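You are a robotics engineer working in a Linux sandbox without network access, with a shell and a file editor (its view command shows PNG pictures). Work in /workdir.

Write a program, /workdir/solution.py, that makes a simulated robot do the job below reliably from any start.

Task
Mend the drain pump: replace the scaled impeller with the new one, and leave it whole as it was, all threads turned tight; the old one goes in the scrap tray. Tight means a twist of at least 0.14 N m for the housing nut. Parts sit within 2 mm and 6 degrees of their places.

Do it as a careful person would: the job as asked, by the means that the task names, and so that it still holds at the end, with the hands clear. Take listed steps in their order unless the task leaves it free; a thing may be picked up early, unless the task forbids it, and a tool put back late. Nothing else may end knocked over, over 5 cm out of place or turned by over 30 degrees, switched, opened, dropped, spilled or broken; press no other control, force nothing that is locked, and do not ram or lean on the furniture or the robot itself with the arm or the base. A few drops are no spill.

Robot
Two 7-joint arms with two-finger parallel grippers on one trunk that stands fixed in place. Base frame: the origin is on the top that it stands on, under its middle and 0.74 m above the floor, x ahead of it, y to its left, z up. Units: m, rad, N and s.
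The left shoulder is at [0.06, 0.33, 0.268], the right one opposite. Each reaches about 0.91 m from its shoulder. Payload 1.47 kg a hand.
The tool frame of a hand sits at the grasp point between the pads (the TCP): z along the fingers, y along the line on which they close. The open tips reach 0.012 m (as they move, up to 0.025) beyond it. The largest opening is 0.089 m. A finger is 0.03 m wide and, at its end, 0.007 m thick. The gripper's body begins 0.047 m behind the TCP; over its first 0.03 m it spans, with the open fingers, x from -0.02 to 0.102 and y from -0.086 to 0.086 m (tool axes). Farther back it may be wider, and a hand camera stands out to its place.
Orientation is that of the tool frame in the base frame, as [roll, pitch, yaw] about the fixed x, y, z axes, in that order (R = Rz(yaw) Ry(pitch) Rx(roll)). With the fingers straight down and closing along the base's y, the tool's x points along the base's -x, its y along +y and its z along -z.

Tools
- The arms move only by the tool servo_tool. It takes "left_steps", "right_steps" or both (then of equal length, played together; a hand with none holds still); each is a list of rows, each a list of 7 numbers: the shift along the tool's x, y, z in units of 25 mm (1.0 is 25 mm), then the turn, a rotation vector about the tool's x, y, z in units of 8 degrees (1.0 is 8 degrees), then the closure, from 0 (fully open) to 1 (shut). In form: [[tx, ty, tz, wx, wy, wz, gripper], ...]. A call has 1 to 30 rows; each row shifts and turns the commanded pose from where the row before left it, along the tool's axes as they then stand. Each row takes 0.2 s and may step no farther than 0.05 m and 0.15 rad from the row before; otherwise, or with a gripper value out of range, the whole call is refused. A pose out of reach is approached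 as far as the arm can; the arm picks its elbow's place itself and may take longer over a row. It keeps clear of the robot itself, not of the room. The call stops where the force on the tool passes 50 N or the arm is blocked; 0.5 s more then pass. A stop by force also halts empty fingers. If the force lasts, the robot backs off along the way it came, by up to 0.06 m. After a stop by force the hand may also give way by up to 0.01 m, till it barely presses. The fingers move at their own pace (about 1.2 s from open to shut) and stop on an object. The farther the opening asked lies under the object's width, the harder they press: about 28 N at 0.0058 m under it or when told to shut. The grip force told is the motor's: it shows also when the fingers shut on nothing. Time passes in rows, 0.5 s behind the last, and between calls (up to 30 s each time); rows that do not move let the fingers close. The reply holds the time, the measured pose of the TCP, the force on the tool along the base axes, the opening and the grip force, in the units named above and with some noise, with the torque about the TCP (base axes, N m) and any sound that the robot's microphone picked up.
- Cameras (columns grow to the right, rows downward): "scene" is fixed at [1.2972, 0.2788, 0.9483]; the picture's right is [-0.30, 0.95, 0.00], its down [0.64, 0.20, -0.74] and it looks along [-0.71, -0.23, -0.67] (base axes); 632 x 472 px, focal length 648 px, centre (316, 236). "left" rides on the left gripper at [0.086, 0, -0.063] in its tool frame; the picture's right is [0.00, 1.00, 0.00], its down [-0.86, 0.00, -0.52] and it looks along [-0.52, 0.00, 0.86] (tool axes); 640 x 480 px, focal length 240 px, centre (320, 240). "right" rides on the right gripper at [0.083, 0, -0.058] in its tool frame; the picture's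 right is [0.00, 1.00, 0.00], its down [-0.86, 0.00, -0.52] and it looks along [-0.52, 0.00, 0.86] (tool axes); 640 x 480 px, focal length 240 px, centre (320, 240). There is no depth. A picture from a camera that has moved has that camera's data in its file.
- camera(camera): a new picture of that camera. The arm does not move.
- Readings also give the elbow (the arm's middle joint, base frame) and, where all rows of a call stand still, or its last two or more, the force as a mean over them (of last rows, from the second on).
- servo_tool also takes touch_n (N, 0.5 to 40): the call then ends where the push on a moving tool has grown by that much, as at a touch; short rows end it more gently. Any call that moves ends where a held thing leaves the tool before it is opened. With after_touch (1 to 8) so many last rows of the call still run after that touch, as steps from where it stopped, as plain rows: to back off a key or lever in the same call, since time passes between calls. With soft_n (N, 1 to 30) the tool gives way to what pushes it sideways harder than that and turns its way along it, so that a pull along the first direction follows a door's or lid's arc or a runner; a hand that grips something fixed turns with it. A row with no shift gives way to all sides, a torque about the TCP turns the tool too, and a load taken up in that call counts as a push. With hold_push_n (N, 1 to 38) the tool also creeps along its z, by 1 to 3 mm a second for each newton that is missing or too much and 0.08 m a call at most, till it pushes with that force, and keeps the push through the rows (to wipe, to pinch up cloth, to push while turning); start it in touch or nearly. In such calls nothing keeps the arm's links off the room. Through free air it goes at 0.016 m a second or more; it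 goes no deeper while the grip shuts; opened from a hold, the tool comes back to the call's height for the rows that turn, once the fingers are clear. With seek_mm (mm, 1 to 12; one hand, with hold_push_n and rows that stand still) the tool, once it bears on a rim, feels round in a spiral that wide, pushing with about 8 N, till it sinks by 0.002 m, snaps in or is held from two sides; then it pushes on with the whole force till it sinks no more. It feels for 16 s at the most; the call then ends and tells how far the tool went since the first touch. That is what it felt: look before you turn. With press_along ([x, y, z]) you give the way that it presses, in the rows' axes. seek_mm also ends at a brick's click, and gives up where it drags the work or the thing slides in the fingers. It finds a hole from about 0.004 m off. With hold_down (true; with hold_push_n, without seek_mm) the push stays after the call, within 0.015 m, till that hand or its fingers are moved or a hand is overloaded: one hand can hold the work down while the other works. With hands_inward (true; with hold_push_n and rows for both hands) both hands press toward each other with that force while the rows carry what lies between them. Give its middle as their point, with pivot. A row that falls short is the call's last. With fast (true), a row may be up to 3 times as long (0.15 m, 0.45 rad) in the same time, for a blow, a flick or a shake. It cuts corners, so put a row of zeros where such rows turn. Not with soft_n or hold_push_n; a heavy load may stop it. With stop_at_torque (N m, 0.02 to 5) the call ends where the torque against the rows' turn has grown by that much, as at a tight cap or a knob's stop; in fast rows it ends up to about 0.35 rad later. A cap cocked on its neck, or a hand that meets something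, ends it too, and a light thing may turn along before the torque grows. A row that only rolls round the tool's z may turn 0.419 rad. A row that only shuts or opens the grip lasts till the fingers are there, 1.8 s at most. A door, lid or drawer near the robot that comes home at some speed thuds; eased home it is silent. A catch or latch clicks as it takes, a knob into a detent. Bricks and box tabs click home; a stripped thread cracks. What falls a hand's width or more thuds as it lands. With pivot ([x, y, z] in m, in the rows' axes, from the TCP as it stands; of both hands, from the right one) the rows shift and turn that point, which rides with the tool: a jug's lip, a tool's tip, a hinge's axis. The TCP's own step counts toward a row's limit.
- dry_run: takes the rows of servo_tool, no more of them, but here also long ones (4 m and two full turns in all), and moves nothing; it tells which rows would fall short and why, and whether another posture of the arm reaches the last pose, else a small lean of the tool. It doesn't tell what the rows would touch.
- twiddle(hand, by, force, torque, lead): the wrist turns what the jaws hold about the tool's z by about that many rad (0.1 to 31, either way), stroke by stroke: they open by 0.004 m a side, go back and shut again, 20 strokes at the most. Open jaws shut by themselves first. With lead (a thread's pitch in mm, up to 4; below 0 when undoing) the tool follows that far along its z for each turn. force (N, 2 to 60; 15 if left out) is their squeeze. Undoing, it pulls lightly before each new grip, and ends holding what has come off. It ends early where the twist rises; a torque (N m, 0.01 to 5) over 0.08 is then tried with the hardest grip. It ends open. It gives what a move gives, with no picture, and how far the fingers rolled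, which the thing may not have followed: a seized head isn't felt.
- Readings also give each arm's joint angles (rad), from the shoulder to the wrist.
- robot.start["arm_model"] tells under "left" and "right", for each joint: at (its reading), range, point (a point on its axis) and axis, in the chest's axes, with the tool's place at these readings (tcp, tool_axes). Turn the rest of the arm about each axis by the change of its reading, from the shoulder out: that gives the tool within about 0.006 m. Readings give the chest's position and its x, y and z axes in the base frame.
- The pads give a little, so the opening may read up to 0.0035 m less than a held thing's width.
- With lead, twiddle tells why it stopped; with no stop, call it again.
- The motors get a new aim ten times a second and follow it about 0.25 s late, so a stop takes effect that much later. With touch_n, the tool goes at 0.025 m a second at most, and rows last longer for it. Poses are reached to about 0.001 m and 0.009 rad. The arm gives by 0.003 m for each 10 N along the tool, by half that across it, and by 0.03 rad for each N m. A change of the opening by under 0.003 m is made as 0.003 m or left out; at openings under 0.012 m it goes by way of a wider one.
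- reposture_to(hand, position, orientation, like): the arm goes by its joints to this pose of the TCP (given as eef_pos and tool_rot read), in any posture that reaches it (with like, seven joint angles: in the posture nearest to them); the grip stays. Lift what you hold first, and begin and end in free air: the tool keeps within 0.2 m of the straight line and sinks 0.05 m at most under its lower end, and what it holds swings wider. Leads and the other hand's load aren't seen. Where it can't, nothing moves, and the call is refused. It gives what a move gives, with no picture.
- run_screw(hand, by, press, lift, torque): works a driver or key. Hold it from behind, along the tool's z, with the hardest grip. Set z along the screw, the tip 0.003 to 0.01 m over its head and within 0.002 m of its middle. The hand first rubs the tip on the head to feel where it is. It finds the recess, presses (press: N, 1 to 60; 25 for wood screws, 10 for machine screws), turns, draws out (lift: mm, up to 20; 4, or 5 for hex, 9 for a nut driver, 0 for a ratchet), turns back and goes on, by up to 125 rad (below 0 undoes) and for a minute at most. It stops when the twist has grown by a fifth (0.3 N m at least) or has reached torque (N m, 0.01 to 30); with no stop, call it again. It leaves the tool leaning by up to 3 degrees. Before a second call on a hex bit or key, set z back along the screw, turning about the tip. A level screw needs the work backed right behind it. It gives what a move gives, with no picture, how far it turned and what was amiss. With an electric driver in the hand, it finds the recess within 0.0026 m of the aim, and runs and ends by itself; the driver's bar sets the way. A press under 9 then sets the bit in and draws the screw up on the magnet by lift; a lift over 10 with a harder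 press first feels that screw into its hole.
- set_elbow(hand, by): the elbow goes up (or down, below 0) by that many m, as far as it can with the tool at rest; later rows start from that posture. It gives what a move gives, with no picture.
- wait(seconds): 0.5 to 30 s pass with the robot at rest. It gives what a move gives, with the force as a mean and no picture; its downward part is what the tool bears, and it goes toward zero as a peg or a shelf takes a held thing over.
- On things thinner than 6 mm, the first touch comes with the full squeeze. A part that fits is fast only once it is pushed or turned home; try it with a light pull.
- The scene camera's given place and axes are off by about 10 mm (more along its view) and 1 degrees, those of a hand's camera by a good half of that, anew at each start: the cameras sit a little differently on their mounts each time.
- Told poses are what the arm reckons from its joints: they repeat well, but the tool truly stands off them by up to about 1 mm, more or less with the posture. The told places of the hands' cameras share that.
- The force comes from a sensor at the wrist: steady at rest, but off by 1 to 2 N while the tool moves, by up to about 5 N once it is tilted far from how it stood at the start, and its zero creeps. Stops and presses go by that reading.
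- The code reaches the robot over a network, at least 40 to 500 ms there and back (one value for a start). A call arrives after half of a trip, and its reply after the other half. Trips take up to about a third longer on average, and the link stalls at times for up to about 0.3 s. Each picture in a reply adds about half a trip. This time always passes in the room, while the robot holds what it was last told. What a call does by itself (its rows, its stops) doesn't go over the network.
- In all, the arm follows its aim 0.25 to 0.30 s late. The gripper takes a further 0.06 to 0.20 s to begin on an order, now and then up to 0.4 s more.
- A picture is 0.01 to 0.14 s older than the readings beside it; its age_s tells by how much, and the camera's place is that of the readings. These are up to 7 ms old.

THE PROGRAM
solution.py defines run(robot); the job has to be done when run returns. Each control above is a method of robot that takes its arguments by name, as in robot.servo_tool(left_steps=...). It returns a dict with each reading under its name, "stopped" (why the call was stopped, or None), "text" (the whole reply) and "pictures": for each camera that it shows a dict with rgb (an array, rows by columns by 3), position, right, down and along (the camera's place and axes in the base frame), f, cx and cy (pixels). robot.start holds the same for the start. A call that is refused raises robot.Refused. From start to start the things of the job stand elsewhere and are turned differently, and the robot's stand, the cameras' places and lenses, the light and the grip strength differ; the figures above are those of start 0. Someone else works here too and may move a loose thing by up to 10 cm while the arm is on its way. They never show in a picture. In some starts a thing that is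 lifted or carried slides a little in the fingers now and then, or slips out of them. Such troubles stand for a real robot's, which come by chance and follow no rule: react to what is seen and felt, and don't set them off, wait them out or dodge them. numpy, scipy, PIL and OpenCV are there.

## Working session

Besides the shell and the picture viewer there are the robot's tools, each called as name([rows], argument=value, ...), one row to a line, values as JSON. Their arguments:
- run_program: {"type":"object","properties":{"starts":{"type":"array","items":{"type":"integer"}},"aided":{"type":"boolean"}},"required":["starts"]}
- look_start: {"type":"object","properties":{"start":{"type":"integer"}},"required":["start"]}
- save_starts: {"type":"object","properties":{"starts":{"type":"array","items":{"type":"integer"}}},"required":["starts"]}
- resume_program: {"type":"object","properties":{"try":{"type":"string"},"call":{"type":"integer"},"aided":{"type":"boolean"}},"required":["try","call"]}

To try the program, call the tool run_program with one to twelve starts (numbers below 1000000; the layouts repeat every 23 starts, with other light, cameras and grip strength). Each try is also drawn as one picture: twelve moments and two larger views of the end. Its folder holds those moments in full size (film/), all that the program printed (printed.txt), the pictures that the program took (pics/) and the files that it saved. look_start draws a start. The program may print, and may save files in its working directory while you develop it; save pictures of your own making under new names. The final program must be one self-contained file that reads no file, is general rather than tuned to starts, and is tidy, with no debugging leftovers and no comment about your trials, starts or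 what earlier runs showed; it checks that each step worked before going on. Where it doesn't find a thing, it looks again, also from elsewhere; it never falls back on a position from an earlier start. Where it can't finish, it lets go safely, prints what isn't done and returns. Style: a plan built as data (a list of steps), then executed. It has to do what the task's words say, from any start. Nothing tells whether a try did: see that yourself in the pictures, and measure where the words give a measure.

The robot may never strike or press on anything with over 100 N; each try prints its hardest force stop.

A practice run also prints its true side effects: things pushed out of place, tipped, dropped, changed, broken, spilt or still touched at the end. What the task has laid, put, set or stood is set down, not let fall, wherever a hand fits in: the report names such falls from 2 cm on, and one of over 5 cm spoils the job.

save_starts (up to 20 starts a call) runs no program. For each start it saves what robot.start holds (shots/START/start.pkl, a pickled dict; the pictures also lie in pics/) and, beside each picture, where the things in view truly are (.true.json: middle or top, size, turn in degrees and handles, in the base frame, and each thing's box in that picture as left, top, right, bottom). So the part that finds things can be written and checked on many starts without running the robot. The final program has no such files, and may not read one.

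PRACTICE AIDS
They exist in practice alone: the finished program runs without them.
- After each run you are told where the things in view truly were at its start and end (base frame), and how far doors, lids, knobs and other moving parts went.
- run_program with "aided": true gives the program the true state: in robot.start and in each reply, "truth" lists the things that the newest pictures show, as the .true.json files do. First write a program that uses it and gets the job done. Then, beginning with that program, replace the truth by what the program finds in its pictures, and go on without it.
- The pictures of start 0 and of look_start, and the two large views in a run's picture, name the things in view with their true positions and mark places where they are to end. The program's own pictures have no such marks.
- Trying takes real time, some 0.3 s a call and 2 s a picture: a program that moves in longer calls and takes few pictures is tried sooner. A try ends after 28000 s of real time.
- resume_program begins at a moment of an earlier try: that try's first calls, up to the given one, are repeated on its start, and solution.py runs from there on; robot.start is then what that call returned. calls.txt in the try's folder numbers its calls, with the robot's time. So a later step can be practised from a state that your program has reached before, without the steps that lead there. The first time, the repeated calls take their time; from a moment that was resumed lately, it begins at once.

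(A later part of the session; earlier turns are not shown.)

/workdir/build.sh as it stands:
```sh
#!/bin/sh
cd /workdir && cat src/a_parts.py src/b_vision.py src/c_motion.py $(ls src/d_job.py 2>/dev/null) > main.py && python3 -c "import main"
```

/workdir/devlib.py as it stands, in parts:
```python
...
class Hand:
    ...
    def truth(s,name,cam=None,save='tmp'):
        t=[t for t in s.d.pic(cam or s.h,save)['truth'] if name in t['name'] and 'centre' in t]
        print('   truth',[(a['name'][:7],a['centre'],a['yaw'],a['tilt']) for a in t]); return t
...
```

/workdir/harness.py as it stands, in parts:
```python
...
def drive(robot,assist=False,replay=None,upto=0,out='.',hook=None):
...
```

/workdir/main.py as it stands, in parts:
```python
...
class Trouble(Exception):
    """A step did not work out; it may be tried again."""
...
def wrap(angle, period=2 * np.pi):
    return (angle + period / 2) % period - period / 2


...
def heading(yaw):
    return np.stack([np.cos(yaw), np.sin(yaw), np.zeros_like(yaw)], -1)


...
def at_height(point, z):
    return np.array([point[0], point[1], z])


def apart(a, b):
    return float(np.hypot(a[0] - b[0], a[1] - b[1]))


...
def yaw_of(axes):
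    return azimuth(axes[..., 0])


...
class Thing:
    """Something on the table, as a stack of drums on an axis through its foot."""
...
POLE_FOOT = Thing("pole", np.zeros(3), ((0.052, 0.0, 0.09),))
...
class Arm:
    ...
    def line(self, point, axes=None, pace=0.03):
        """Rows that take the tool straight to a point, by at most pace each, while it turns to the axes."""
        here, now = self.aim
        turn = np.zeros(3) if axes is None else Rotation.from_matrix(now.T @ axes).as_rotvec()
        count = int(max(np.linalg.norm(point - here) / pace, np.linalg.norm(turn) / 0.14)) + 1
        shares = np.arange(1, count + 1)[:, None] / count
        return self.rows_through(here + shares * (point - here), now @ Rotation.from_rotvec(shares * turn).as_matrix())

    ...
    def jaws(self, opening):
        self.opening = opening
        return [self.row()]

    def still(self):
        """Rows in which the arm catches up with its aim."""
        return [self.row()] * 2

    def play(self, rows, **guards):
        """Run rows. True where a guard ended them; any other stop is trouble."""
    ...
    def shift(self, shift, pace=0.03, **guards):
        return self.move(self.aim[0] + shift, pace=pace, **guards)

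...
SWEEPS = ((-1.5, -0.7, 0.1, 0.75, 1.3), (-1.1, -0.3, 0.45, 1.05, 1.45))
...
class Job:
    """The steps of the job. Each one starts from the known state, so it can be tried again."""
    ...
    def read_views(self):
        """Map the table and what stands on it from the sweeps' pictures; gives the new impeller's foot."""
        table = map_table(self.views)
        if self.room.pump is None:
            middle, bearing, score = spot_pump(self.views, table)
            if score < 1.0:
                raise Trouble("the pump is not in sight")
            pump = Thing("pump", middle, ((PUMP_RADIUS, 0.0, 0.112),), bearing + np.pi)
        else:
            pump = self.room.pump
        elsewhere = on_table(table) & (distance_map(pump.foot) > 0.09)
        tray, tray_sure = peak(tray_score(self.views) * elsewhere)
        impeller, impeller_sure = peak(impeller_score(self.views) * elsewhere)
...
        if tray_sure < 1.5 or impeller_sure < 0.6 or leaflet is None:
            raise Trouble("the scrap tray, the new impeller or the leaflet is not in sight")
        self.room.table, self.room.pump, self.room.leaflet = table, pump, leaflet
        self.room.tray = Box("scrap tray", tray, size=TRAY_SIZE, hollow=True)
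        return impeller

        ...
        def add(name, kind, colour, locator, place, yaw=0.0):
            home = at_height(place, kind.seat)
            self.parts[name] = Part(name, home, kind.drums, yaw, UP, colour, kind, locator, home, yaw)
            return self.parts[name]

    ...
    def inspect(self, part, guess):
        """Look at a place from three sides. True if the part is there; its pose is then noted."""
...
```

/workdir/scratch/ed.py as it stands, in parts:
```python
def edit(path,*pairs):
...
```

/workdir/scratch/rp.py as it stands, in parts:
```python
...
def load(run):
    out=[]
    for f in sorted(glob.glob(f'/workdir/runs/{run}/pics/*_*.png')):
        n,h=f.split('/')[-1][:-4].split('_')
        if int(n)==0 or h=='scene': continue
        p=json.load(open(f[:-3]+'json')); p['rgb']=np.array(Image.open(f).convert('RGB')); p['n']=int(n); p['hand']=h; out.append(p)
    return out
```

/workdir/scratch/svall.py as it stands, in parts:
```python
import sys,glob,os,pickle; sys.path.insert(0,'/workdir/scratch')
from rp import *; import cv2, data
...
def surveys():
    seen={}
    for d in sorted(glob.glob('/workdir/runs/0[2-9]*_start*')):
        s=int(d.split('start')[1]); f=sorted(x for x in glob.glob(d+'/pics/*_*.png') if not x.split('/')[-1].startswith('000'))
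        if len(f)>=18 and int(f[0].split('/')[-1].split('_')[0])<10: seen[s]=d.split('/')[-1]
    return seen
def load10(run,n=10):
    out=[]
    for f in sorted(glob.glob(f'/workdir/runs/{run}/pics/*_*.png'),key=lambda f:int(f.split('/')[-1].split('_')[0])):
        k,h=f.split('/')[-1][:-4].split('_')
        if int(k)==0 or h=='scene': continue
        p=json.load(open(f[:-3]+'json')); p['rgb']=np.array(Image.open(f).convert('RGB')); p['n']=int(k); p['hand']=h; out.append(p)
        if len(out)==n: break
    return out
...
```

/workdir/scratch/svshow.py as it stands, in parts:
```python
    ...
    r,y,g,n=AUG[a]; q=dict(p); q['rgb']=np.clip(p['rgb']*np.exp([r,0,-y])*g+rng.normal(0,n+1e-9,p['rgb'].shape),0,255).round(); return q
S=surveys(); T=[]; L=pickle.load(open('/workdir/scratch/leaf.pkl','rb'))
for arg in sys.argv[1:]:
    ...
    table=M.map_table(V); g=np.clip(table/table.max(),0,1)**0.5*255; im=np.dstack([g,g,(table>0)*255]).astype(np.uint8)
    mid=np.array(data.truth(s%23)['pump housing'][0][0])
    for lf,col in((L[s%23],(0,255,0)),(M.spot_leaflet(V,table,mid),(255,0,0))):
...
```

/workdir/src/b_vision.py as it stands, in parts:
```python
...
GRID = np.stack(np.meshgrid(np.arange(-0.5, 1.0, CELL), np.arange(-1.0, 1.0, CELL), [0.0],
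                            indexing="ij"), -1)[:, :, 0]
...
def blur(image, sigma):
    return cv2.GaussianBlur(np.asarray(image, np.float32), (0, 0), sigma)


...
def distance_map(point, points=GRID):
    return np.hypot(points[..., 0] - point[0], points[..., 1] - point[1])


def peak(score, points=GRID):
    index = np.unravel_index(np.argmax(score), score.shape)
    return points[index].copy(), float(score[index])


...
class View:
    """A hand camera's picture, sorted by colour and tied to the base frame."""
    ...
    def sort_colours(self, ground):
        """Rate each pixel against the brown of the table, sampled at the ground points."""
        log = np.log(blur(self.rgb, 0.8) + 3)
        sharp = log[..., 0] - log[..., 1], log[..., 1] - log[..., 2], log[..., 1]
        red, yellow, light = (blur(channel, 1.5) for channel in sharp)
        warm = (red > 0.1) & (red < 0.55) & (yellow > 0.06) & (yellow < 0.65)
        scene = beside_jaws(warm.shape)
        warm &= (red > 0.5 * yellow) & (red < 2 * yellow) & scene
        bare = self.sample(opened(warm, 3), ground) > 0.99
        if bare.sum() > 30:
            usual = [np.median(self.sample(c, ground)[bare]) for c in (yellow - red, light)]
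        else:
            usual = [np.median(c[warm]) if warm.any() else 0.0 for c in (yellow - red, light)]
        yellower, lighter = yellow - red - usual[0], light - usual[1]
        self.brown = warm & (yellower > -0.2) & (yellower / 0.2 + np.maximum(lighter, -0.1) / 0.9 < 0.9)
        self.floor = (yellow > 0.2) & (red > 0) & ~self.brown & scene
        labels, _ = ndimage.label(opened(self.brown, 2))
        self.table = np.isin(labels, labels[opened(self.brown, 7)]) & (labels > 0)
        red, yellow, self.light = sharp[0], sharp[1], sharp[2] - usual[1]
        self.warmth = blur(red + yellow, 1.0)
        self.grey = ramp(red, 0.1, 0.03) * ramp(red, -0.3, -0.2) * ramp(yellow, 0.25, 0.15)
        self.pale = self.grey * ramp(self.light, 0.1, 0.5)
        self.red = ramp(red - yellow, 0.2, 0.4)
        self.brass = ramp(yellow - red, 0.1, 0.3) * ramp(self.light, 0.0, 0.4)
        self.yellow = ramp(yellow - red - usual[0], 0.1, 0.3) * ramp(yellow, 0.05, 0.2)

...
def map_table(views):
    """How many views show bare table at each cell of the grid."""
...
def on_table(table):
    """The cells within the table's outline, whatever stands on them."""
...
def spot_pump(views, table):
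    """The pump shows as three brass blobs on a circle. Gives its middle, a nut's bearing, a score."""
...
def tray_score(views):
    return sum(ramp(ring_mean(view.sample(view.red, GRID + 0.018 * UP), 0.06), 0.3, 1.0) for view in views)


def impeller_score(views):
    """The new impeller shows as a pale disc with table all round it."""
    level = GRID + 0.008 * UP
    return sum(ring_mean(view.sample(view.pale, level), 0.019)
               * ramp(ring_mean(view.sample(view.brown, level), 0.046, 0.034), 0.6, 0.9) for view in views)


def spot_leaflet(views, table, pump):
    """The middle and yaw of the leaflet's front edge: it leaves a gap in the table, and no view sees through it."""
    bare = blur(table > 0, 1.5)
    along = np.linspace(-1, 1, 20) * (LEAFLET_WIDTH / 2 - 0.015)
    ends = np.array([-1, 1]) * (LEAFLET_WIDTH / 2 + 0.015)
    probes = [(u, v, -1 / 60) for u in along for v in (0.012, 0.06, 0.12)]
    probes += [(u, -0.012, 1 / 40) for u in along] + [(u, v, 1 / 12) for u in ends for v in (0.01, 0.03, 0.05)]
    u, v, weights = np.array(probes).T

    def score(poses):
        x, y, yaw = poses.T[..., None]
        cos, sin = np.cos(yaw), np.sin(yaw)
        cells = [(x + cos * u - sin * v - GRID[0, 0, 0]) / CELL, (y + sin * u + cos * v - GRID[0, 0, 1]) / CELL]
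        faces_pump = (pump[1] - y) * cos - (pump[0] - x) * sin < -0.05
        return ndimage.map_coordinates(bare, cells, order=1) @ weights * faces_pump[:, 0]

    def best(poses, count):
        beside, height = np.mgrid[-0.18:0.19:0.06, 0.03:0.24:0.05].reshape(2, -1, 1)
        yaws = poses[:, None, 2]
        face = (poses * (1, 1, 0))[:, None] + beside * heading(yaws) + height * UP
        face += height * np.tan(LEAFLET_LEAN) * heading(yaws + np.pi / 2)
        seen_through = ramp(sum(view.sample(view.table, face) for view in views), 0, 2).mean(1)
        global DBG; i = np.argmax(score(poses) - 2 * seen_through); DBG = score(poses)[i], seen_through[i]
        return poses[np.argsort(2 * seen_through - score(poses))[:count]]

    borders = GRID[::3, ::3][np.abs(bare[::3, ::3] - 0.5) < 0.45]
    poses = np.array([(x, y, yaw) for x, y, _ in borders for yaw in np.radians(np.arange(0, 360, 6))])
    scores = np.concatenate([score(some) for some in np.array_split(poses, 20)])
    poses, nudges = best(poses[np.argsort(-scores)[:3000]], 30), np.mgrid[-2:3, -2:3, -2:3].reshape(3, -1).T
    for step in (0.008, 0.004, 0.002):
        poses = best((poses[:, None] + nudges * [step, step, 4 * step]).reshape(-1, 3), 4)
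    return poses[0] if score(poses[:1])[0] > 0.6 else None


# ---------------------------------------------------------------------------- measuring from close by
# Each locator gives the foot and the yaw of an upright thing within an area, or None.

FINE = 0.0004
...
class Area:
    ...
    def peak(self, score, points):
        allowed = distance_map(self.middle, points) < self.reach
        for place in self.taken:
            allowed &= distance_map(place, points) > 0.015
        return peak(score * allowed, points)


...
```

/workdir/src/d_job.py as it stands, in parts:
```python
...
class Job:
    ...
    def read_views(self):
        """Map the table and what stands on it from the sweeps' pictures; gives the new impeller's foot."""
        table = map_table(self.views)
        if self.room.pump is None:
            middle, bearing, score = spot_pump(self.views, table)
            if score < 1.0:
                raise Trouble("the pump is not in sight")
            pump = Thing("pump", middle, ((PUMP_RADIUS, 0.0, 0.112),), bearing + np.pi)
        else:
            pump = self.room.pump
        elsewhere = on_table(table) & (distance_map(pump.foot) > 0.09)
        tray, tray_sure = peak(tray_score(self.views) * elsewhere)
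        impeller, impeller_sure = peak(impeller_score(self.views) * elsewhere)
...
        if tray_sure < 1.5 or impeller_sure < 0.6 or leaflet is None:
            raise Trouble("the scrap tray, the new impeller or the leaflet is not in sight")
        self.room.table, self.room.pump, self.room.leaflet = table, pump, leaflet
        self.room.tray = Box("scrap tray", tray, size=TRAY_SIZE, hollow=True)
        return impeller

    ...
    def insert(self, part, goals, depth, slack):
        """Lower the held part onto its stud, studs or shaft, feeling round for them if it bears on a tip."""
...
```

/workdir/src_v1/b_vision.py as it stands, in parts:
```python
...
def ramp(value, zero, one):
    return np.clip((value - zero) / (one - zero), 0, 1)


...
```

```bash
cd /workdir; cat > /tmp/e.py <<'E'
import sys; sys.path.insert(0,'/workdir/scratch')
from ed import edit
edit('src/b_vision.py',
 ('''def spot_leaflet(views, table, pump):''','''    along = np.linspace(-1, 1, 20)''','''def spot_leaflet(elsewhere, pump):
    """The middle and yaw of the leaflet's front edge, from the gap in a map of the cells where it is not."""
    bare = blur(elsewhere, 1.5)
'''),
 ('''    def best(poses, count):''','''

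# ---------------------------------------------------------------------------- measuring from close by''',
'''    borders = GRID[::3, ::3][np.abs(bare[::3, ::3] - 0.5) < 0.45]
    poses = np.array([(x, y, yaw) for x, y, _ in borders for yaw in np.radians(np.arange(0, 360, 6))])
    poses = poses[np.argsort(-np.concatenate([score(some) for some in np.array_split(poses, 20)]))[:60]]
    for step in (0.008, 0.004, 0.002):
        poses = (poses[:, None] + np.mgrid[-2:3, -2:3, -2:3].reshape(3, -1).T * [step, step, 4 * step]).reshape(-1, 3)
        poses = poses[np.argsort(-score(poses))[:4]]
    global DBG; DBG = score(poses[:1])[0], 0
    return poses[0] if score(poses[:1])[0] > 0.6 else None
'''),
 ('''        warm = (red > 0.1) & (red < 0.55) & (yellow > 0.06) & (yellow < 0.65)
''','''        dim = ramp(light, 3.5, 3.0)       # colours come out deeper in the dark
        warm = (red > 0.1) & (red < 0.55 + 0.15 * dim) & (yellow > 0.06) & (yellow < 0.65 + 0.2 * dim)
'''),
 ('''(yellower / 0.2 + np.maximum(lighter, -0.1) / 0.9 < 0.9)''','''(yellower / 0.2 + np.maximum(lighter, -0.1) / 0.9 < 0.9 + 0.4 * dim)'''))
edit('src/d_job.py',('''        leaflet = spot_leaflet(self.views, table, pump.foot)
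''','''        things = [pump, POLE_FOOT, Thing("tray", tray, ((0.06, 0.0, 0.0),))] + [arm.base for arm in self.arms]
        taken = np.any([distance_map(thing.foot) < thing.radius + 0.005 for thing in things], 0)
        leaflet = spot_leaflet((table > 0) | taken, pump.foot)
'''))
E
python /tmp/e.py; ./build.sh
cat > scratch/svt.py <<'E'
import sys; sys.path.insert(0,'/workdir/scratch')
from svall import *
import types
part=int(sys.argv[1]); augs=sys.argv[2].split(','); only=[int(a) for a in sys.argv[3:]]
AUG=dict(n=(0,0,1,0),w=(.06,.05,1,0),c=(-.06,-.05,1,0),wd=(.06,.05,.7,2),cd=(-.06,-.05,.7,2),g=(-.04,.05,1,0),m=(.04,-.05,1,0),b=(0,0,1.35,0))
def aug(p,a,rng):
    r,y,g,n=AUG[a]; q=dict(p); q['rgb']=np.clip(p['rgb']*np.exp([r,0,-y])*g+rng.normal(0,n+1e-9,p['rgb'].shape),0,255).round(); return q
cases=[(s,run) for s,run in surveys().items() if not only or s in only][part::2]
for s,run in cases:
    P=load10(run); T=data.truth(s%23); (c,yaw),=T['pump housing'][:1]; mid=M.at_height(c,0)-0.006*M.heading(np.radians(yaw-90)); line=[]
    leaf=pickle.load(open('/workdir/scratch/leaf.pkl','rb'))[s%23]
    for a in augs:
        rng=np.random.default_rng(0); V=[M.View(aug(p,a,rng),np.zeros(6)) for p in P]
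        table=M.map_table(V); pm,b,sc=M.spot_pump(V,table); el=M.on_table(table)&(M.distance_map(mid)>0.09)
        tr,ts=M.peak(M.tray_score(V)*el); im,isc=M.peak(M.impeller_score(V)*el); bad=''
        taken=np.any([M.distance_map(f)<r+0.005 for f,r in ((mid,.078),((0,0),.052),(tr,.06),((.06,.33),.068),((.06,-.33),.068))],0)
        lf=M.spot_leaflet((table>0)|taken,mid)
        if pm is None or M.apart(pm,mid)>0.015 or sc<1: bad+=' PUMP%.1f'%sc
        if M.apart(tr,T['scrap tray'][0][0])>0.03 or ts<1.5: bad+=' TRAY%.1f'%ts
        if M.apart(im,T['new impeller'][0][0])>0.015 or isc<0.6: bad+=' IMP%.0f'%(1e3*M.apart(im,T['new impeller'][0][0]))
        if lf is None: bad+=' NOLEAF'; le=0
        else:
            le=M.apart(lf,leaf)*1e3; ye=abs(np.degrees(M.wrap(lf[2]-leaf[2])))
            if le>22 or ye>4: bad+=' LEAF%.0f/%.0f'%(le,ye)
        line.append(f"{a}:{sc:.1f}/{isc:.1f}/{le:.0f}"+("(%.2f)"%M.DBG[0] if hasattr(M,"DBG") else "")+bad)
        g=np.clip(table/table.max(),0,1)**0.5*255; img=np.dstack([g,g,(table>0)*255]).astype(np.uint8)
        for l,col in((leaf,(0,255,0)),(lf,(255,0,0))):
            if l is None: continue
            pts=[M.at_height(l,0)+u*0.21*M.heading(l[2])+v*0.193*M.heading(l[2]+np.pi/2) for u,v in((-1,0),(1,0),(1,1),(-1,1))]
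            cv2.polylines(img,[((np.array(pts)[:,:2]-M.GRID[0,0,:2])/M.CELL)[:,::-1].round().astype(np.int32)],True,col,1)
        cv2.circle(img,((im[:2]-M.GRID[0,0,:2])/M.CELL)[::-1].round().astype(int).tolist(),9,(255,0,0))
        img=np.ascontiguousarray(img[:310,60:440][::-1,::-1]); cv2.putText(img,f'{s}:{a}',(5,15),0,.5,(255,255,0)); cv2.imwrite(f'/tmp/map_{a}_{s}.png',img[:,:,::-1])
    print(s,' | '.join(line),flush=True)
E
cat > scratch/mont.py <<'E'
import sys,glob,cv2,numpy as np
T=[cv2.imread(f) for f in sorted(glob.glob(sys.argv[1]))]; n=int(sys.argv[2]); T+=[T[0]*0]*(-len(T)%n)
cv2.imwrite('/tmp/s.png',np.vstack([np.hstack(T[i:i+n]) for i in range(0,len(T),n)]))
E
export OMP_NUM_THREADS=1; (timeout 560 python scratch/svt.py 0 n,c,wd,cd > /tmp/a.txt 2>&1 & timeout 560 python scratch/svt.py 1 n,c,wd,cd > /tmp/b.txt 2>&1; wait); cat /tmp/a.txt /tmp/b.txt; python scratch/mont.py '/tmp/map_wd_*.png' 5
```

```text
207 n:3.8/5.5/10(0.97) | c:3.9/5.5/7(0.97) | wd:3.7/4.2/11(0.97) | cd:3.8/5.5/7(0.97)
210 n:3.9/3.3/19(0.85) LEAF19/5 | c:3.9/2.9/15(0.85) | wd:3.7/3.1/16(0.83) LEAF16/5 | cd:3.7/2.6/31(0.81) LEAF31/10
215 n:2.8/0.9/4(0.95) IMP15 | c:2.9/0.6/4(0.94) IMP497 | wd:2.7/1.7/4(0.92) | cd:2.9/0.7/6(0.94) IMP865
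219 n:4.8/3.0/6(0.96) | c:4.8/2.8/2(0.95) | wd:4.7/3.0/7(0.97) | cd:4.7/2.8/2(0.95)
300 n:3.8/4.0/7(0.95) | c:3.8/3.8/9(0.90) | wd:3.7/4.1/2(0.94) | cd:3.8/3.8/8(0.88)
303 n:2.6/3.5/12(0.94) | c:2.7/3.6/16(0.91) | wd:2.5/2.7/8(0.97) | cd:2.6/3.5/15(0.91)
307 n:1.6/0.7/15(0.92) | c:1.7/0.4/13(0.94) IMP679 | wd:1.6/1.3/19(0.91) | cd:1.7/0.4/13(0.94) IMP679
315 n:2.3/2.0/16(0.93) IMP16 | c:2.4/2.0/14(0.93) IMP16 | wd:2.3/2.0/21(0.93) | cd:2.4/2.0/14(0.93) IMP16
414 n:4.5/5.8/8(0.97) | c:4.5/5.8/6(0.96) | wd:4.4/5.7/11(0.97) | cd:4.5/5.8/6(0.96)
419 n:3.8/4.0/11(0.85) | c:3.8/3.8/38(0.77) LEAF38/8 | wd:3.7/4.0/10(0.88) | cd:3.8/3.9/14(0.77)
424 n:4.0/4.7/4(0.96) IMP17 | c:4.0/4.5/6(0.95) IMP17 | wd:3.9/4.7/4(0.97) IMP17 | cd:4.0/4.5/6(0.95) IMP17
427 n:2.0/3.8/6(0.96) | c:2.1/3.3/8(0.96) | wd:1.9/3.8/4(0.96) | cd:2.1/3.0/13(0.93) LEAF13/5
429 n:2.2/4.3/11(0.94) | c:2.2/4.2/13(0.94) | wd:2.1/4.1/11(0.94) | cd:2.2/4.1/13(0.94)
208 n:4.2/4.0/4(0.93) LEAF4/5 | c:4.2/4.0/7(0.91) LEAF7/5 | wd:4.1/4.0/4(0.92) LEAF4/5 | cd:4.2/3.9/8(0.90) LEAF8/5
211 n:2.7/2.5/0(0.93) | c:2.7/1.6/3(0.91) | wd:2.7/3.0/2(0.92) | cd:2.6/1.6/4(0.86)
216 n:3.1/4.8/3(0.93) | c:3.1/4.7/0(0.95) | wd:3.0/4.7/6(0.92) | cd:3.0/4.7/2(0.95)
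220 n:2.8/4.7/11(0.94) | c:2.8/4.1/16(0.93) | wd:2.8/4.6/10(0.94) | cd:2.8/3.7/18(0.89) LEAF18/4
302 n:2.4/3.6/4(0.91) | c:2.5/3.6/3(0.89) | wd:2.4/3.2/4(0.91) | cd:2.4/3.6/3(0.89)
305 n:4.2/5.1/52(0.73) LEAF52/13 | c:4.2/4.0/57(0.73) LEAF57/13 | wd:4.2/5.3/51(0.75) LEAF51/14 | cd:4.2/3.8/56(0.73) LEAF56/13
308 n:3.4/3.9/9(0.96) | c:3.3/3.4/8(0.94) | wd:3.3/4.3/8(0.97) | cd:3.3/3.3/8(0.94)
319 n:3.8/4.7/13(0.89) | c:3.8/4.4/16(0.88) | wd:3.7/4.8/11(0.89) | cd:3.8/4.4/16(0.89)
416 n:3.8/5.1/7(0.96) | c:3.8/4.7/8(0.94) | wd:3.7/5.1/8(0.86) | cd:3.8/4.5/10(0.85)
421 n:3.0/3.7/14(0.97) | c:3.0/3.7/16(0.97) | wd:2.9/3.6/11(0.97) | cd:2.9/3.5/16(0.97)
425 n:3.9/5.0/6(0.95) | c:3.9/5.0/8(0.94) | wd:3.8/4.3/4(0.93) | cd:3.8/5.0/8(0.94)
428 n:2.9/4.5/16(0.92) | c:2.9/4.2/14(0.89) | wd:2.9/4.7/20(0.95) | cd:2.9/4.2/16(0.84)
431 n:4.3/4.5/3(0.86) | c:4.4/4.4/3(0.85) | wd:4.2/3.9/7(0.85) | cd:4.3/4.4/4(0.84)
```

View /tmp/s.png

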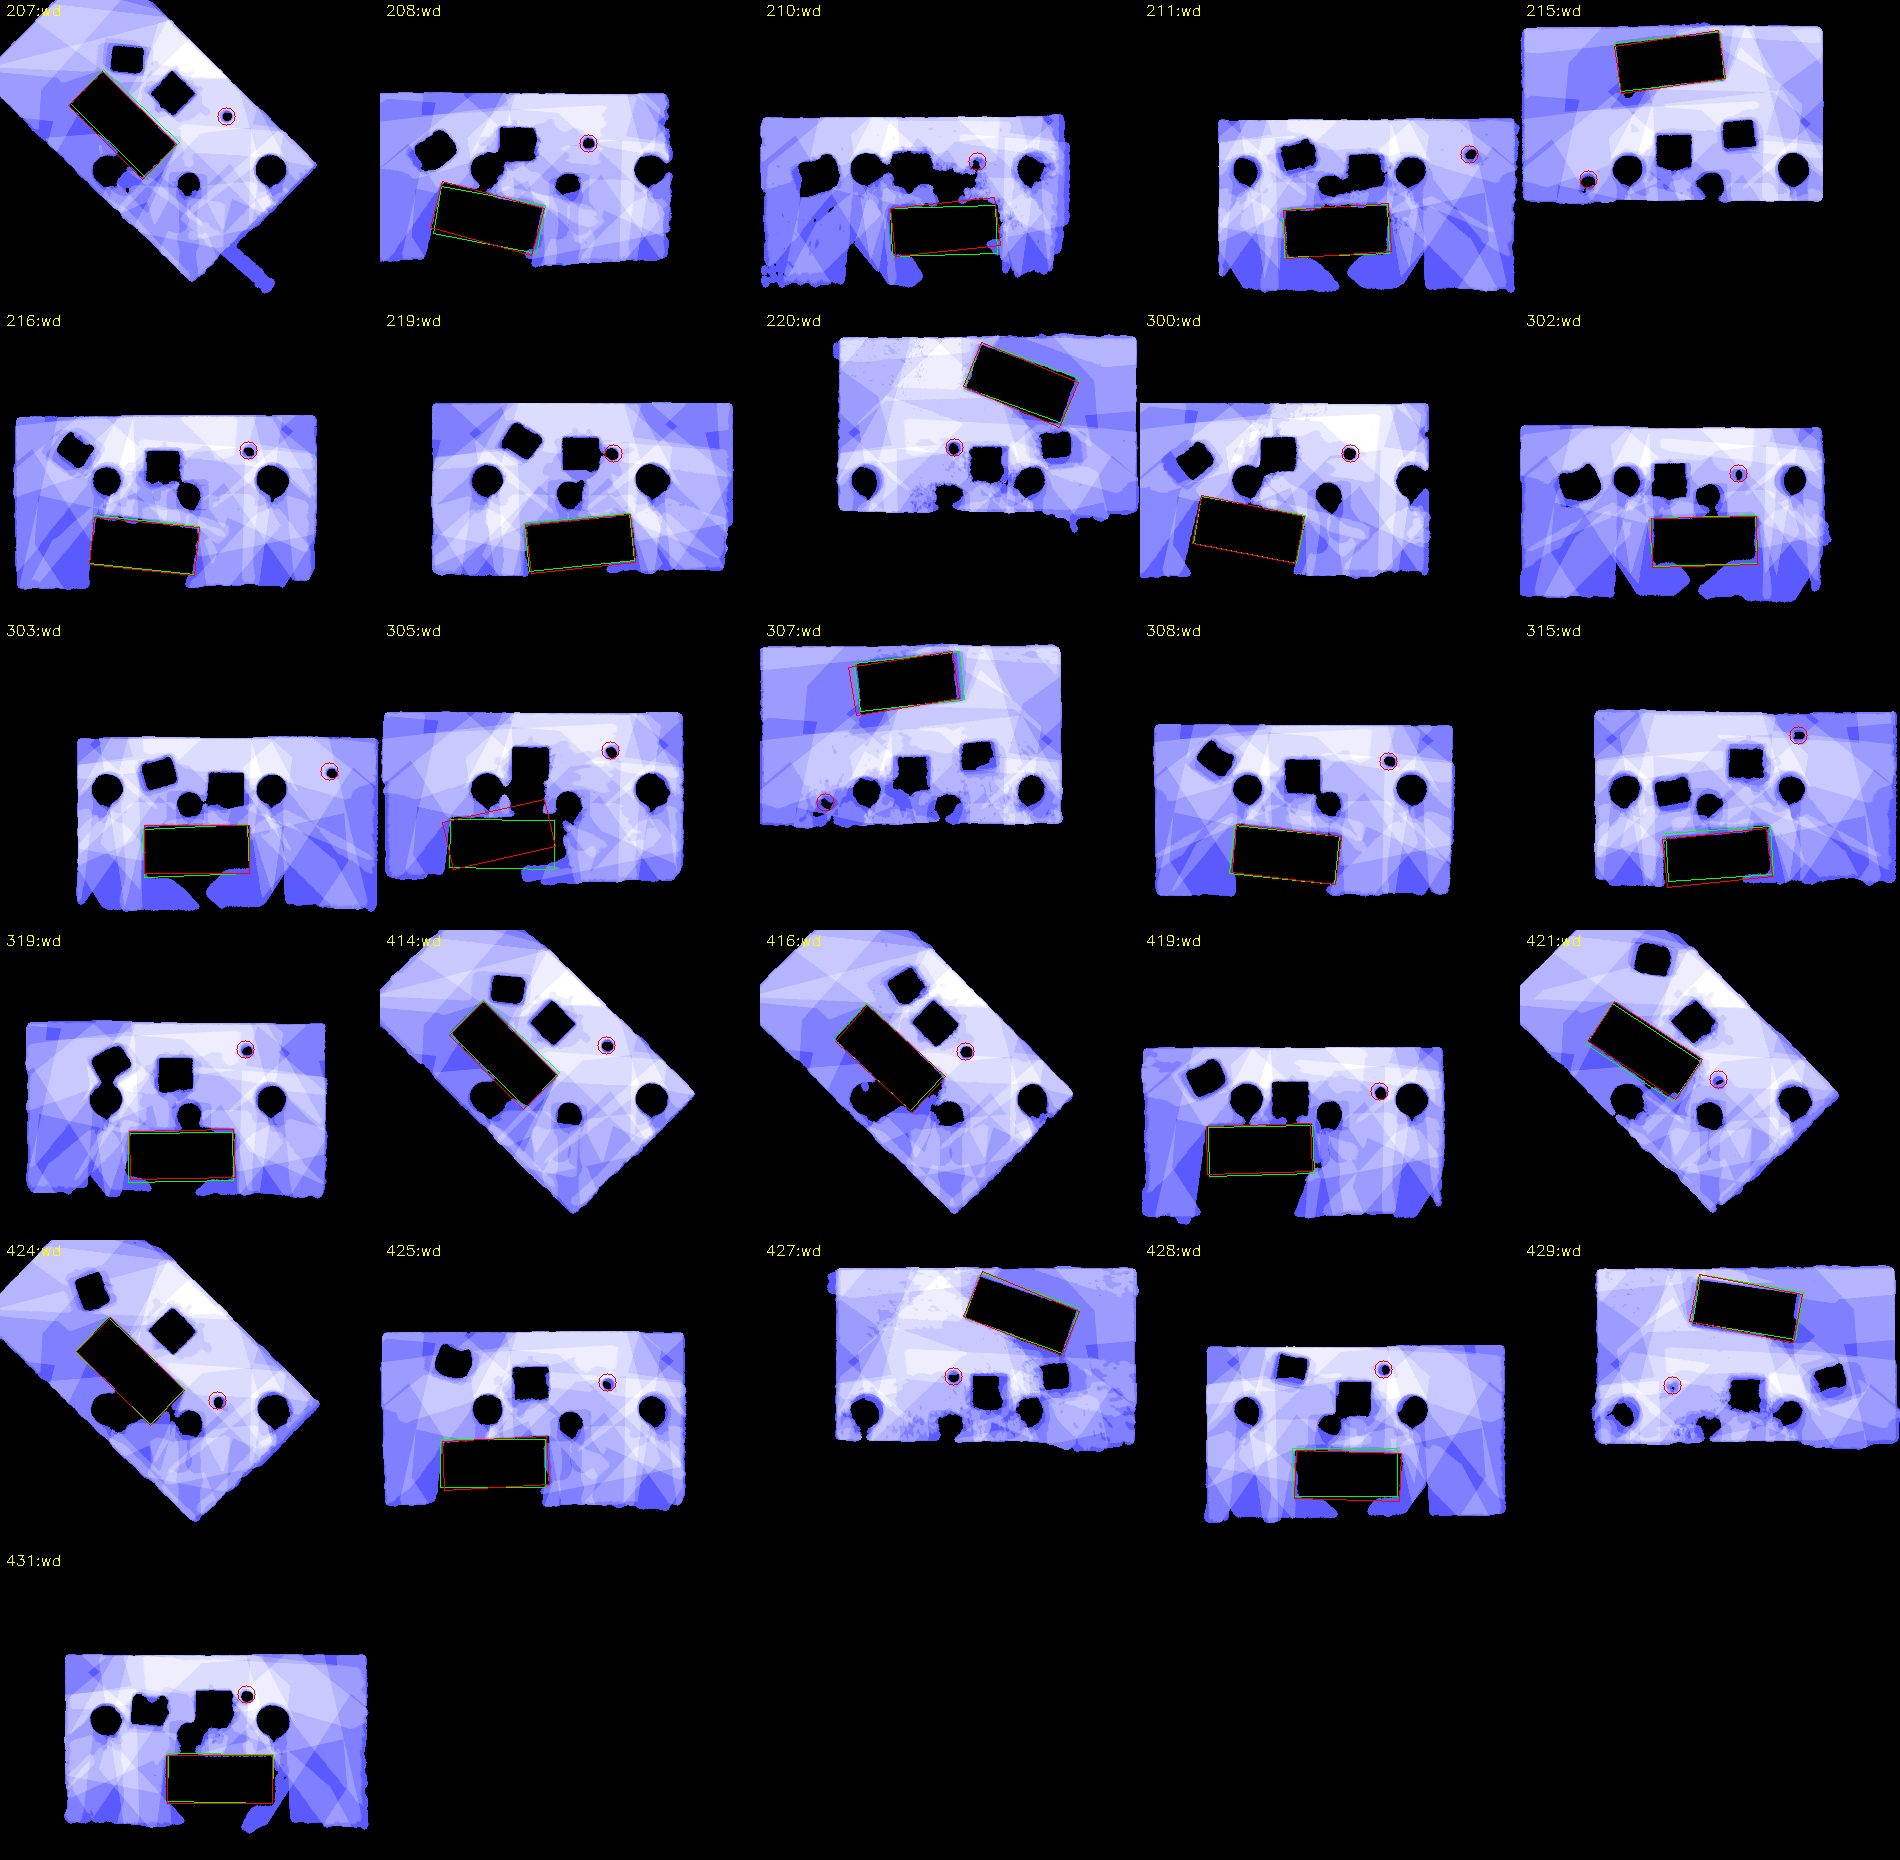

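```bash
cd /workdir; mkdir -p scratch/maps; sed -i "s|        lf=M.spot_leaflet((table>0)\|taken,mid)|        lf=M.spot_leaflet((table>0)\|taken,mid); np.savez_compressed(f'/workdir/scratch/maps/{s}_{a}.npz',m=(table>0)\|taken,mid=mid,leaf=leaf)|" scratch/svt.py; grep -n savez scratch/svt.py; export OMP_NUM_THREADS=1; (timeout 560 python scratch/svt.py 0 n,c,wd,cd > /tmp/a.txt 2>&1 & timeout 560 python scratch/svt.py 1 n,c,wd,cd > /tmp/b.txt 2>&1; wait); ls scratch/maps | wc -l
```

```text
17:        lf=M.spot_leaflet((table>0)|taken,mid); np.savez_compressed(f'/workdir/scratch/maps/{s}_{a}.npz',m=(table>0)|taken,mid=mid,leaf=leaf)
104
```

```bash
cd /workdir; cat > scratch/lf.py <<'E'
import sys,glob,re; sys.path.insert(0,'/workdir')
import numpy as np, inspect, main as M
src=inspect.getsource(M.spot_leaflet)
def variant(inw,vs,endw,frontw=40):
    s=src.replace('(u, v, -1 / 60) for u in along for v in (0.012, 0.06, 0.12)',f'(u, v, -1 / {inw}) for u in along for v in {vs}').replace('1 / 12',f'1 / {endw}').replace('1 / 40',f'1 / {frontw}').replace('> 0.6 else','> -9 else')
    exec(s,M.__dict__); return M.spot_leaflet
F=sorted(glob.glob('/workdir/scratch/maps/*.npz'))
for args in eval(sys.argv[1]):
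    f=variant(*args); E=[]; bad=[]; sc=[]
    for p in F:
        d=np.load(p); lf=f(d['m'],d['mid']); l=d['leaf']; sc.append(M.DBG[0])
        e=max(M.apart(M.at_height(lf,0)+u*.21*M.heading(lf[2]),M.at_height(l,0)+u*.21*M.heading(l[2])) for u in(-1,1))*1e3; E.append(e)
        if e>30: bad.append(f"{p.split('/')[-1][:-4]}:{e:.0f}")
    print(args,np.percentile(E,[50,90,100]).round(),'minscore %.2f'%min(sc),bad,flush=True)
E
export OMP_NUM_THREADS=1; (timeout 560 python scratch/lf.py "[(60,(0.012,0.06,0.12),12),(25,(0.012,0.06,0.12),12),(25,(0.015,0.03,0.06,0.12),12)]" > /tmp/a.txt 2>&1 & timeout 560 python scratch/lf.py "[(40,(0.012,0.03,0.06,0.12),24,27),(20,(0.015,0.03,0.06,0.12),24,27),(10,(0.02,0.06,0.12),18,30)]" > /tmp/b.txt 2>&1; wait); cat /tmp/a.txt /tmp/b.txt
```

```text
(60, (0.012, 0.06, 0.12), 12) [ 13.  29. 101.] minscore 0.73 ['210_cd:65', '210_n:37', '210_wd:33', '220_cd:33', '305_c:99', '305_cd:101', '305_n:96', '305_wd:96', '419_c:66']
(25, (0.012, 0.06, 0.12), 12) [13. 24. 83.] minscore 0.62 ['305_c:35', '305_cd:74', '305_wd:83']
(25, (0.015, 0.03, 0.06, 0.12), 12) [13. 26. 86.] minscore 0.64 ['305_c:35', '305_cd:75', '305_n:30', '305_wd:86']
(40, (0.012, 0.03, 0.06, 0.12), 24, 27) [ 14. 640. 942.] minscore 0.71 ['210_c:726', '210_cd:625', '210_n:730', '210_wd:671', '211_c:942', '211_cd:646', '305_c:734', '305_cd:670', '305_n:894', '305_wd:891', '419_c:714', '419_cd:708']
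(20, (0.015, 0.03, 0.06, 0.12), 24, 27) [ 13. 670. 893.] minscore 0.72 ['210_c:728', '210_cd:742', '210_n:731', '210_wd:671', '211_c:670', '211_cd:646', '305_c:681', '305_cd:669', '305_n:893', '305_wd:891', '307_wd:813', '419_c:707', '419_cd:708']
(10, (0.02, 0.06, 0.12), 18, 30) [ 15.  28. 868.] minscore 0.69 ['210_cd:741', '211_c:868', '211_cd:644', '305_c:675', '305_cd:600', '305_n:35', '305_wd:601', '307_n:304', '307_wd:306', '427_cd:31']
```

```bash
cd /workdir; sed -i "s/lf=f(d\['m'\],d\['mid'\])/lf=f(d['m']|~M.on_table(d['m']),d['mid'])/" scratch/lf.py; export OMP_NUM_THREADS=1; (timeout 560 python scratch/lf.py "[(25,(0.012,0.06,0.12),12),(15,(0.012,0.06,0.12),12),(25,(0.012,0.06,0.12),18,30)]" > /tmp/a.txt 2>&1 & timeout 560 python scratch/lf.py "[(40,(0.012,0.03,0.06,0.12),24,27),(20,(0.012,0.03,0.06,0.12),24,27),(10,(0.02,0.06,0.12),18,30)]" > /tmp/b.txt 2>&1; wait); cat /tmp/a.txt /tmp/b.txt
```

```text
(25, (0.012, 0.06, 0.12), 12) [13. 24. 83.] minscore 0.62 ['305_c:35', '305_cd:74', '305_wd:83']
(15, (0.012, 0.06, 0.12), 12) [13. 22. 80.] minscore 0.58 ['305_c:33', '305_cd:70', '305_wd:80']
(25, (0.012, 0.06, 0.12), 18, 30) [13. 24. 39.] minscore 0.61 ['305_c:35', '305_cd:39', '305_n:32', '305_wd:33']
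(40, (0.012, 0.03, 0.06, 0.12), 24, 27) [13. 25. 41.] minscore 0.63 ['305_c:35', '305_cd:41', '305_n:32', '305_wd:35']
(20, (0.012, 0.03, 0.06, 0.12), 24, 27) [13. 24. 39.] minscore 0.61 ['305_c:33', '305_cd:39', '305_n:30', '305_wd:33']
(10, (0.02, 0.06, 0.12), 18, 30) [13. 26. 44.] minscore 0.63 ['305_c:37', '305_cd:44', '305_n:35', '305_wd:38', '427_cd:31']
```

```bash
cd /workdir; cat > /tmp/e.py <<'E'
import sys; sys.path.insert(0,'/workdir/scratch')
from ed import edit
edit('src/b_vision.py',
 ('''def spot_leaflet(elsewhere, pump):''','''    along = np.linspace(-1, 1, 20)''','''def spot_leaflet(table, pump, others):
    """The middle and yaw of the leaflet's front edge, from a gap in the table that no other thing accounts for."""
    taken = [distance_map(thing.foot) < thing.radius + 0.005 for thing in (pump, *others)]
    bare = blur(np.any([table > 0, ~on_table(table), *taken], 0), 1.5)
'''),
 ('(u, v, -1 / 60)','(u, v, -1 / 25)'),('(u, -0.012, 1 / 40)','(u, -0.012, 1 / 30)'),('(u, v, 1 / 12)','(u, v, 1 / 18)'),
 ('(pump[1] - y) * cos - (pump[0] - x) * sin','(pump.foot[1] - y) * cos - (pump.foot[0] - x) * sin'),
 ('''    global DBG; DBG = score(poses[:1])[0], 0
    return poses[0] if score(poses[:1])[0] > 0.6 else None''','''    return poses[0] if score(poses[:1])[0] > 0.5 else None'''))
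edit('src/d_job.py',('''        things = [pump, POLE_FOOT, Thing("tray"''','''        self.room.table, self.room.pump''','''        others = [POLE_FOOT, Thing("scrap tray", tray, ((0.06, 0.0, 0.0),)), *(arm.base for arm in self.arms)]
        leaflet = spot_leaflet(table, pump, others)
        first_sweep = len(self.views) <= 2 * len(SWEEPS[0])
        if tray_sure < 1.5 or leaflet is None or (impeller_sure < 1.0 and first_sweep):
            raise Trouble("the scrap tray, the leaflet or the new impeller is not in plain sight")
'''))
E
python /tmp/e.py; ./build.sh; sed -n '/def read_views/,/def look_at/p' main.py; sh scratch/mockall.sh 200
```

```text
    def read_views(self):
        """Map the table and what stands on it from the sweeps' pictures; gives the new impeller's foot."""
        table = map_table(self.views)
        if self.room.pump is None:
            middle, bearing, score = spot_pump(self.views, table)
            if score < 1.0:
                raise Trouble("the pump is not in sight")
            pump = Thing("pump", middle, ((PUMP_RADIUS, 0.0, 0.112),), bearing + np.pi)
        else:
            pump = self.room.pump
        elsewhere = on_table(table) & (distance_map(pump.foot) > 0.09)
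        tray, tray_sure = peak(tray_score(self.views) * elsewhere)
        impeller, impeller_sure = peak(impeller_score(self.views) * elsewhere)
        others = [POLE_FOOT, Thing("scrap tray", tray, ((0.06, 0.0, 0.0),)), *(arm.base for arm in self.arms)]
        leaflet = spot_leaflet(table, pump, others)
        first_sweep = len(self.views) <= 2 * len(SWEEPS[0])
        if tray_sure < 1.5 or leaflet is None or (impeller_sure < 1.0 and first_sweep):
            raise Trouble("the scrap tray, the leaflet or the new impeller is not in plain sight")
        self.room.table, self.room.pump, self.room.leaflet = table, pump, leaflet
        self.room.tray = Box("scrap tray", tray, size=TRAY_SIZE, hollow=True)
        return impeller

    def survey(self):
        """Map the table from the pictures so far, or else from more of them; gives the new impeller's foot."""
        if self.views:
            with suppress(Trouble):
                return self.read_views()
        self.sweep(SWEEPS[bool(self.views)])
        return self.read_views()

    def look_at(self, point, height, arms, earlier=()):
 1 0 right [0.11, 0.32] spans [2.4, 2.4, 2.4] 3 t 991 calls 388 cpu 12 leafgap 0.032 ~ rvta[ 0.35 -0.09] ~ rvta[0.52 0.02] ~ rvta[ 0.41 -0.09] r^hou ~ rvta[ 0.24 -0.04] r^sca ~ rvtr[0.5  0.24]t-1
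 1 1 right [0.2, 0.32] spans [0.6, 1.8, 2.4] 2 t 1264 calls 559 cpu 17 leafgap 0.077 ~ rvta[0.32 0.19] ~ rvta[ 0.26 -0.08] ~ rvta[0.14 0.06] r^hou ~ rvta[0.26 0.04] r^sca ~ rvta[0.3  0.25] l^sca 
 1 2 right [0.11, 0.32] spans [2.4, 2.4, 2.4] 3 t 907 calls 359 cpu 10 leafgap 0.045 ~ rvta[ 0.22 -0.12] ~ rvta[ 0.5  -0.03] ~ rvta[ 0.27 -0.17] r^hou ~ rvta[ 0.36 -0.11] r^sca ~ rvtr[0.51 0.17] 
 1 3 right [0.27, 0.28] spans [2.4, 0.4, 2.4] 3 t 1409 calls 651 cpu 17 leafgap 0.079 ~ rvta[ 0.16 -0.12] ~ rvta[0.21 0.21] ~ rvta[ 0.21 -0.1 ] r^hou ~ rvta[0.17 0.01] r^sca ~ rvta[0.21 0.13] l^s
 1 4 left [0.29, 0.26] spans [2.4, 2.4, 1.1] 3 t 1126 calls 457 cpu 17 leafgap 0.049 ~ lvta[ 0.2  -0.22] ~ lvta[ 0.21 -0.28] ~ lvta[-0.01  0.12] l^hou ~ lvta[ 0.18 -0.03] l^sca ~ lvtr[0.13 0.11] 
 1 5 right [0.21, 0.32] spans [2.4, 0.4, 2.4] 3 t 1397 calls 645 cpu 15 leafgap 0.022 ~ rvta[ 0.15 -0.12] ~ rvta[0.21 0.21] ~ rvta[ 0.21 -0.12] r^hou ~ rvta[0.18 0.01] r^sca ~ rvta[0.21 0.13] l^s
 1 6 right [0.22, 0.32] spans [2.4, 2.4, 2.4] 3 t 980 calls 386 cpu 16 leafgap 0.038 ~ rvta[ 0.23 -0.11] ~ rvta[0.32 0.14] ~ rvta[ 0.18 -0.08] r^hou ~ rvta[0.26 0.01] r^sca ~ rvtr[0.04 0.17] l^ne
 1 7 right [0.12, 0.32] spans [2.4, 2.4, 2.4] 3 t 979 calls 385 cpu 12 leafgap 0.013 ~ rvta[0.44 0.2 ] ~ rvta[0.52 0.08] ~ rvta[ 0.44 -0.08] r^hou ~ rvta[ 0.3  -0.09] l^sca ~ lvtr[0.62 0.24] r^ne
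 1   the scrap tray, the leaflet or the new impeller is not in plain sight
 1 8 EXC AttributeError("'types.SimpleNamespace' object has no attribute 'sample'")
 1 9 right [0.25, 0.32] spans [2.4, 2.4, 2.4] 3 t 1043 calls 405 cpu 15 leafgap 0.088 ~ rvta[ 0.15 -0.12] ~ rvta[0.21 0.22] ~ rvta[0.27 0.08] r^hou ~ rvta[ 0.24 -0.06] l^sca ~ lvtr[0.19 0.46]t-10
 1 10 right [0.1, 0.32] spans [2.4, 2.4, 2.4] 3 t 988 calls 389 cpu 15 leafgap 0.01 ~ rvta[ 0.23 -0.12] ~ rvta[0.52 0.06] ~ rvta[ 0.35 -0.09] r^hou ~ rvta[0.5  0.16] l^sca ~ lvtr[0.53 0.38] l^new
 1 11 right [0.22, 0.32] spans [2.4, 2.4, 2.4] 3 t 1027 calls 401 cpu 22 leafgap 0.013 ~ rvta[ 0.23 -0.11] ~ rvta[0.32 0.14] ~ rvta[ 0.18 -0.08] r^hou ~ rvta[0.26 0.01] l^scas-1.0 ~ lvtr[0.26 0.4
 1 12 left [0.31, 0.25] spans [2.4, 2.4, 2.4] 3 t 908 calls 361 cpu 11 leafgap 0.099 ~ lvta[ 0.32 -0.04] ~ lvta[0.32 0.02] ~ lvta[ 0.09 -0.17] l^hou ~ lvta[ 0.28 -0.18] l^sca ~ lvtr[0.22 0.19]t-1
 1 13 left [0.32, 0.32] spans [2.4, 0.5, 2.4] 3 t 1243 calls 558 cpu 12 leafgap 0.025 ~ lvta[ 0.27 -0.21] ~ lvta[ 0.26 -0.27] ~ lvta[0.24 0.1 ] l^hou ~ lvta[ 0.28 -0.1 ] l^sca ~ lvtr[ 0.2 -0.4]t-
 1 14 left [0.31, 0.26] spans [2.4, 2.4, 2.4] 3 t 907 calls 359 cpu 12 leafgap 0.107 ~ lvta[0.21 0.03] ~ lvta[ 0.27 -0.11] ~ lvta[ 0.26 -0.16] l^hou ~ lvta[0.1  0.08] l^sca ~ lvtr[0.23 0.15] l^ne
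 1 15 left [0.32, 0.32] spans [2.4, 0.5, 2.4] 3 t 1299 calls 577 cpu 23 leafgap 0.009 ~ lvta[ 0.26 -0.23] ~ lvta[ 0.28 -0.15] ~ lvta[0.27 0.16] l^hou ~ lvta[ 0.24 -0.03] l^sca ~ lvta[0.24 0.09] r
 1 16 left [0.31, 0.26] spans [2.4, 2.4, 2.4] 3 t 990 calls 390 cpu 12 leafgap 0.079 ~ lvta[0.23 0.1 ] ~ lvta[ 0.32 -0.1 ] ~ lvta[ 0.26 -0.27] l^hou ~ lvta[ 0.26 -0.  ] l^sca ~ lvtr[0.05 0.14]t-1
 1 17 left [0.32, 0.24] spans [2.4, 2.4, 2.4] 3 t 923 calls 363 cpu 11 leafgap 0.109 ~ lvta[ 0.27 -0.08] ~ lvta[0.26 0.15] ~ lvta[ 0.23 -0.23] l^hou ~ lvta[0.23 0.04] l^sca ~ lvtr[0.11 0.15]t-10 
 1 18 left [0.32, 0.28] spans [2.4, 2.4, 2.4] 3 t 984 calls 389 cpu 13 leafgap 0.104 ~ lvta[0.23 0.1 ] ~ lvta[ 0.32 -0.11] ~ lvta[ 0.26 -0.27] l^hou ~ lvta[ 0.27 -0.  ] l^sca ~ lvtr[0.06 0.13]t-1
 1 19 left [0.32, 0.29] spans [2.4, 2.4, 2.4] 3 t 938 calls 366 cpu 12 leafgap 0.126 ~ lvta[0.23 0.1 ] ~ lvta[ 0.32 -0.1 ] ~ lvta[0.17 0.13] l^hou ~ lvta[ 0.26 -0.  ] l^sca ~ lvtr[0.06 0.17]t-20 
 1 20 right [0.25, 0.28] spans [2.4, 2.4, 2.4] 2 t 987 calls 389 cpu 14 leafgap 0.126 ~ rvta[ 0.3 -0. ] ~ rvta[0.32 0.08] ~ rvta[ 0.12 -0.09] r^hou ~ rvta[ 0.23 -0.11] r^sca ~ rvtr[0.21 0.31]t-10
 1 21 left [0.32, 0.32] spans [2.4, 0.5, 2.4] 3 t 1263 calls 563 cpu 11 leafgap 0.014 ~ lvta[ 0.28 -0.14] ~ lvta[0.27 0.09] ~ lvta[0.27 0.15] l^hou ~ lvta[ 0.24 -0.02] l^sca ~ lvtr[ 0.2  -0.36]t-
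 1 22 right [0.1, 0.32] spans [2.4, 2.4, 2.4] 3 t 963 calls 376 cpu 13 leafgap 0.009 ~ rvta[ 0.23 -0.12] ~ rvta[0.52 0.06] ~ rvta[ 0.35 -0.09] r^hou ~ rvta[0.5  0.16] l^sca ~ lvtr[0.63 0.3 ] r^ne
```

```bash
cd /workdir; cat >> probes.py <<'E'

def overseat(chance=0.5,most=3):
  def hook(M,r):
    rng=np.random.default_rng(); st=dict(n=0,seen=set())
    low=M.Job.lower
    def lower(job,arm,point,gently=0.012,beyond=0.007):
        part=arm.hold.part
        if beyond==0.005 and part.name not in st['seen'] and st['n']<most:
            st['seen'].add(part.name)
            if rng.random()<(chance if 'second' not in part.name else 1):
                st['n']+=1; down=rng.uniform(0,0.016); side=rng.normal(0,0.0007,3)*(1,1,0)
                arm.shift(side-down*M.UP,pace=0.005)
                M.print('  ~DROP over seat',part.name,round(down*1e3),(side*1e3).round(1))
                hold=arm.hold; arm.hold=None; arm.play(arm.jaws(hold.width+0.006)+arm.still())
                part.foot,part.yaw,part.place=M.at_height(arm.point,0.0),M.yaw_of(arm.axes)+hold.yaw,'lost'
                raise M.Trouble('forced slip')
        return low(job,arm,point,gently,beyond)
    M.Job.lower=lower
  return hook
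E
cat > solution.py <<'E'
import os; os.environ['OMP_NUM_THREADS']='1'
import sys; sys.path.insert(0,'/workdir')
import harness, probes
def run(robot): harness.drive(robot,hook=probes.overseat(0.35,3))
E
cat scratch/lg.sh
```

```text
#!/bin/sh
# lg.sh run from to
sed -E "s/\{.(left|right) joints allow[^}]*\}//; s/\{'touch_n': ([0-9.]+)\}/T\1/; s/\{'stop_at_torque': ([0-9.]+)\}/Q\1/; s/, /,/g; s/stopped because //" runs/$1/log.txt | awk -v a=$2 -v b=$3 '{ if ($1 ~ /^[0-9]+$/) n=$1; if (n>=a && n<=b) print }' | cut -c1-${4:-230}
```

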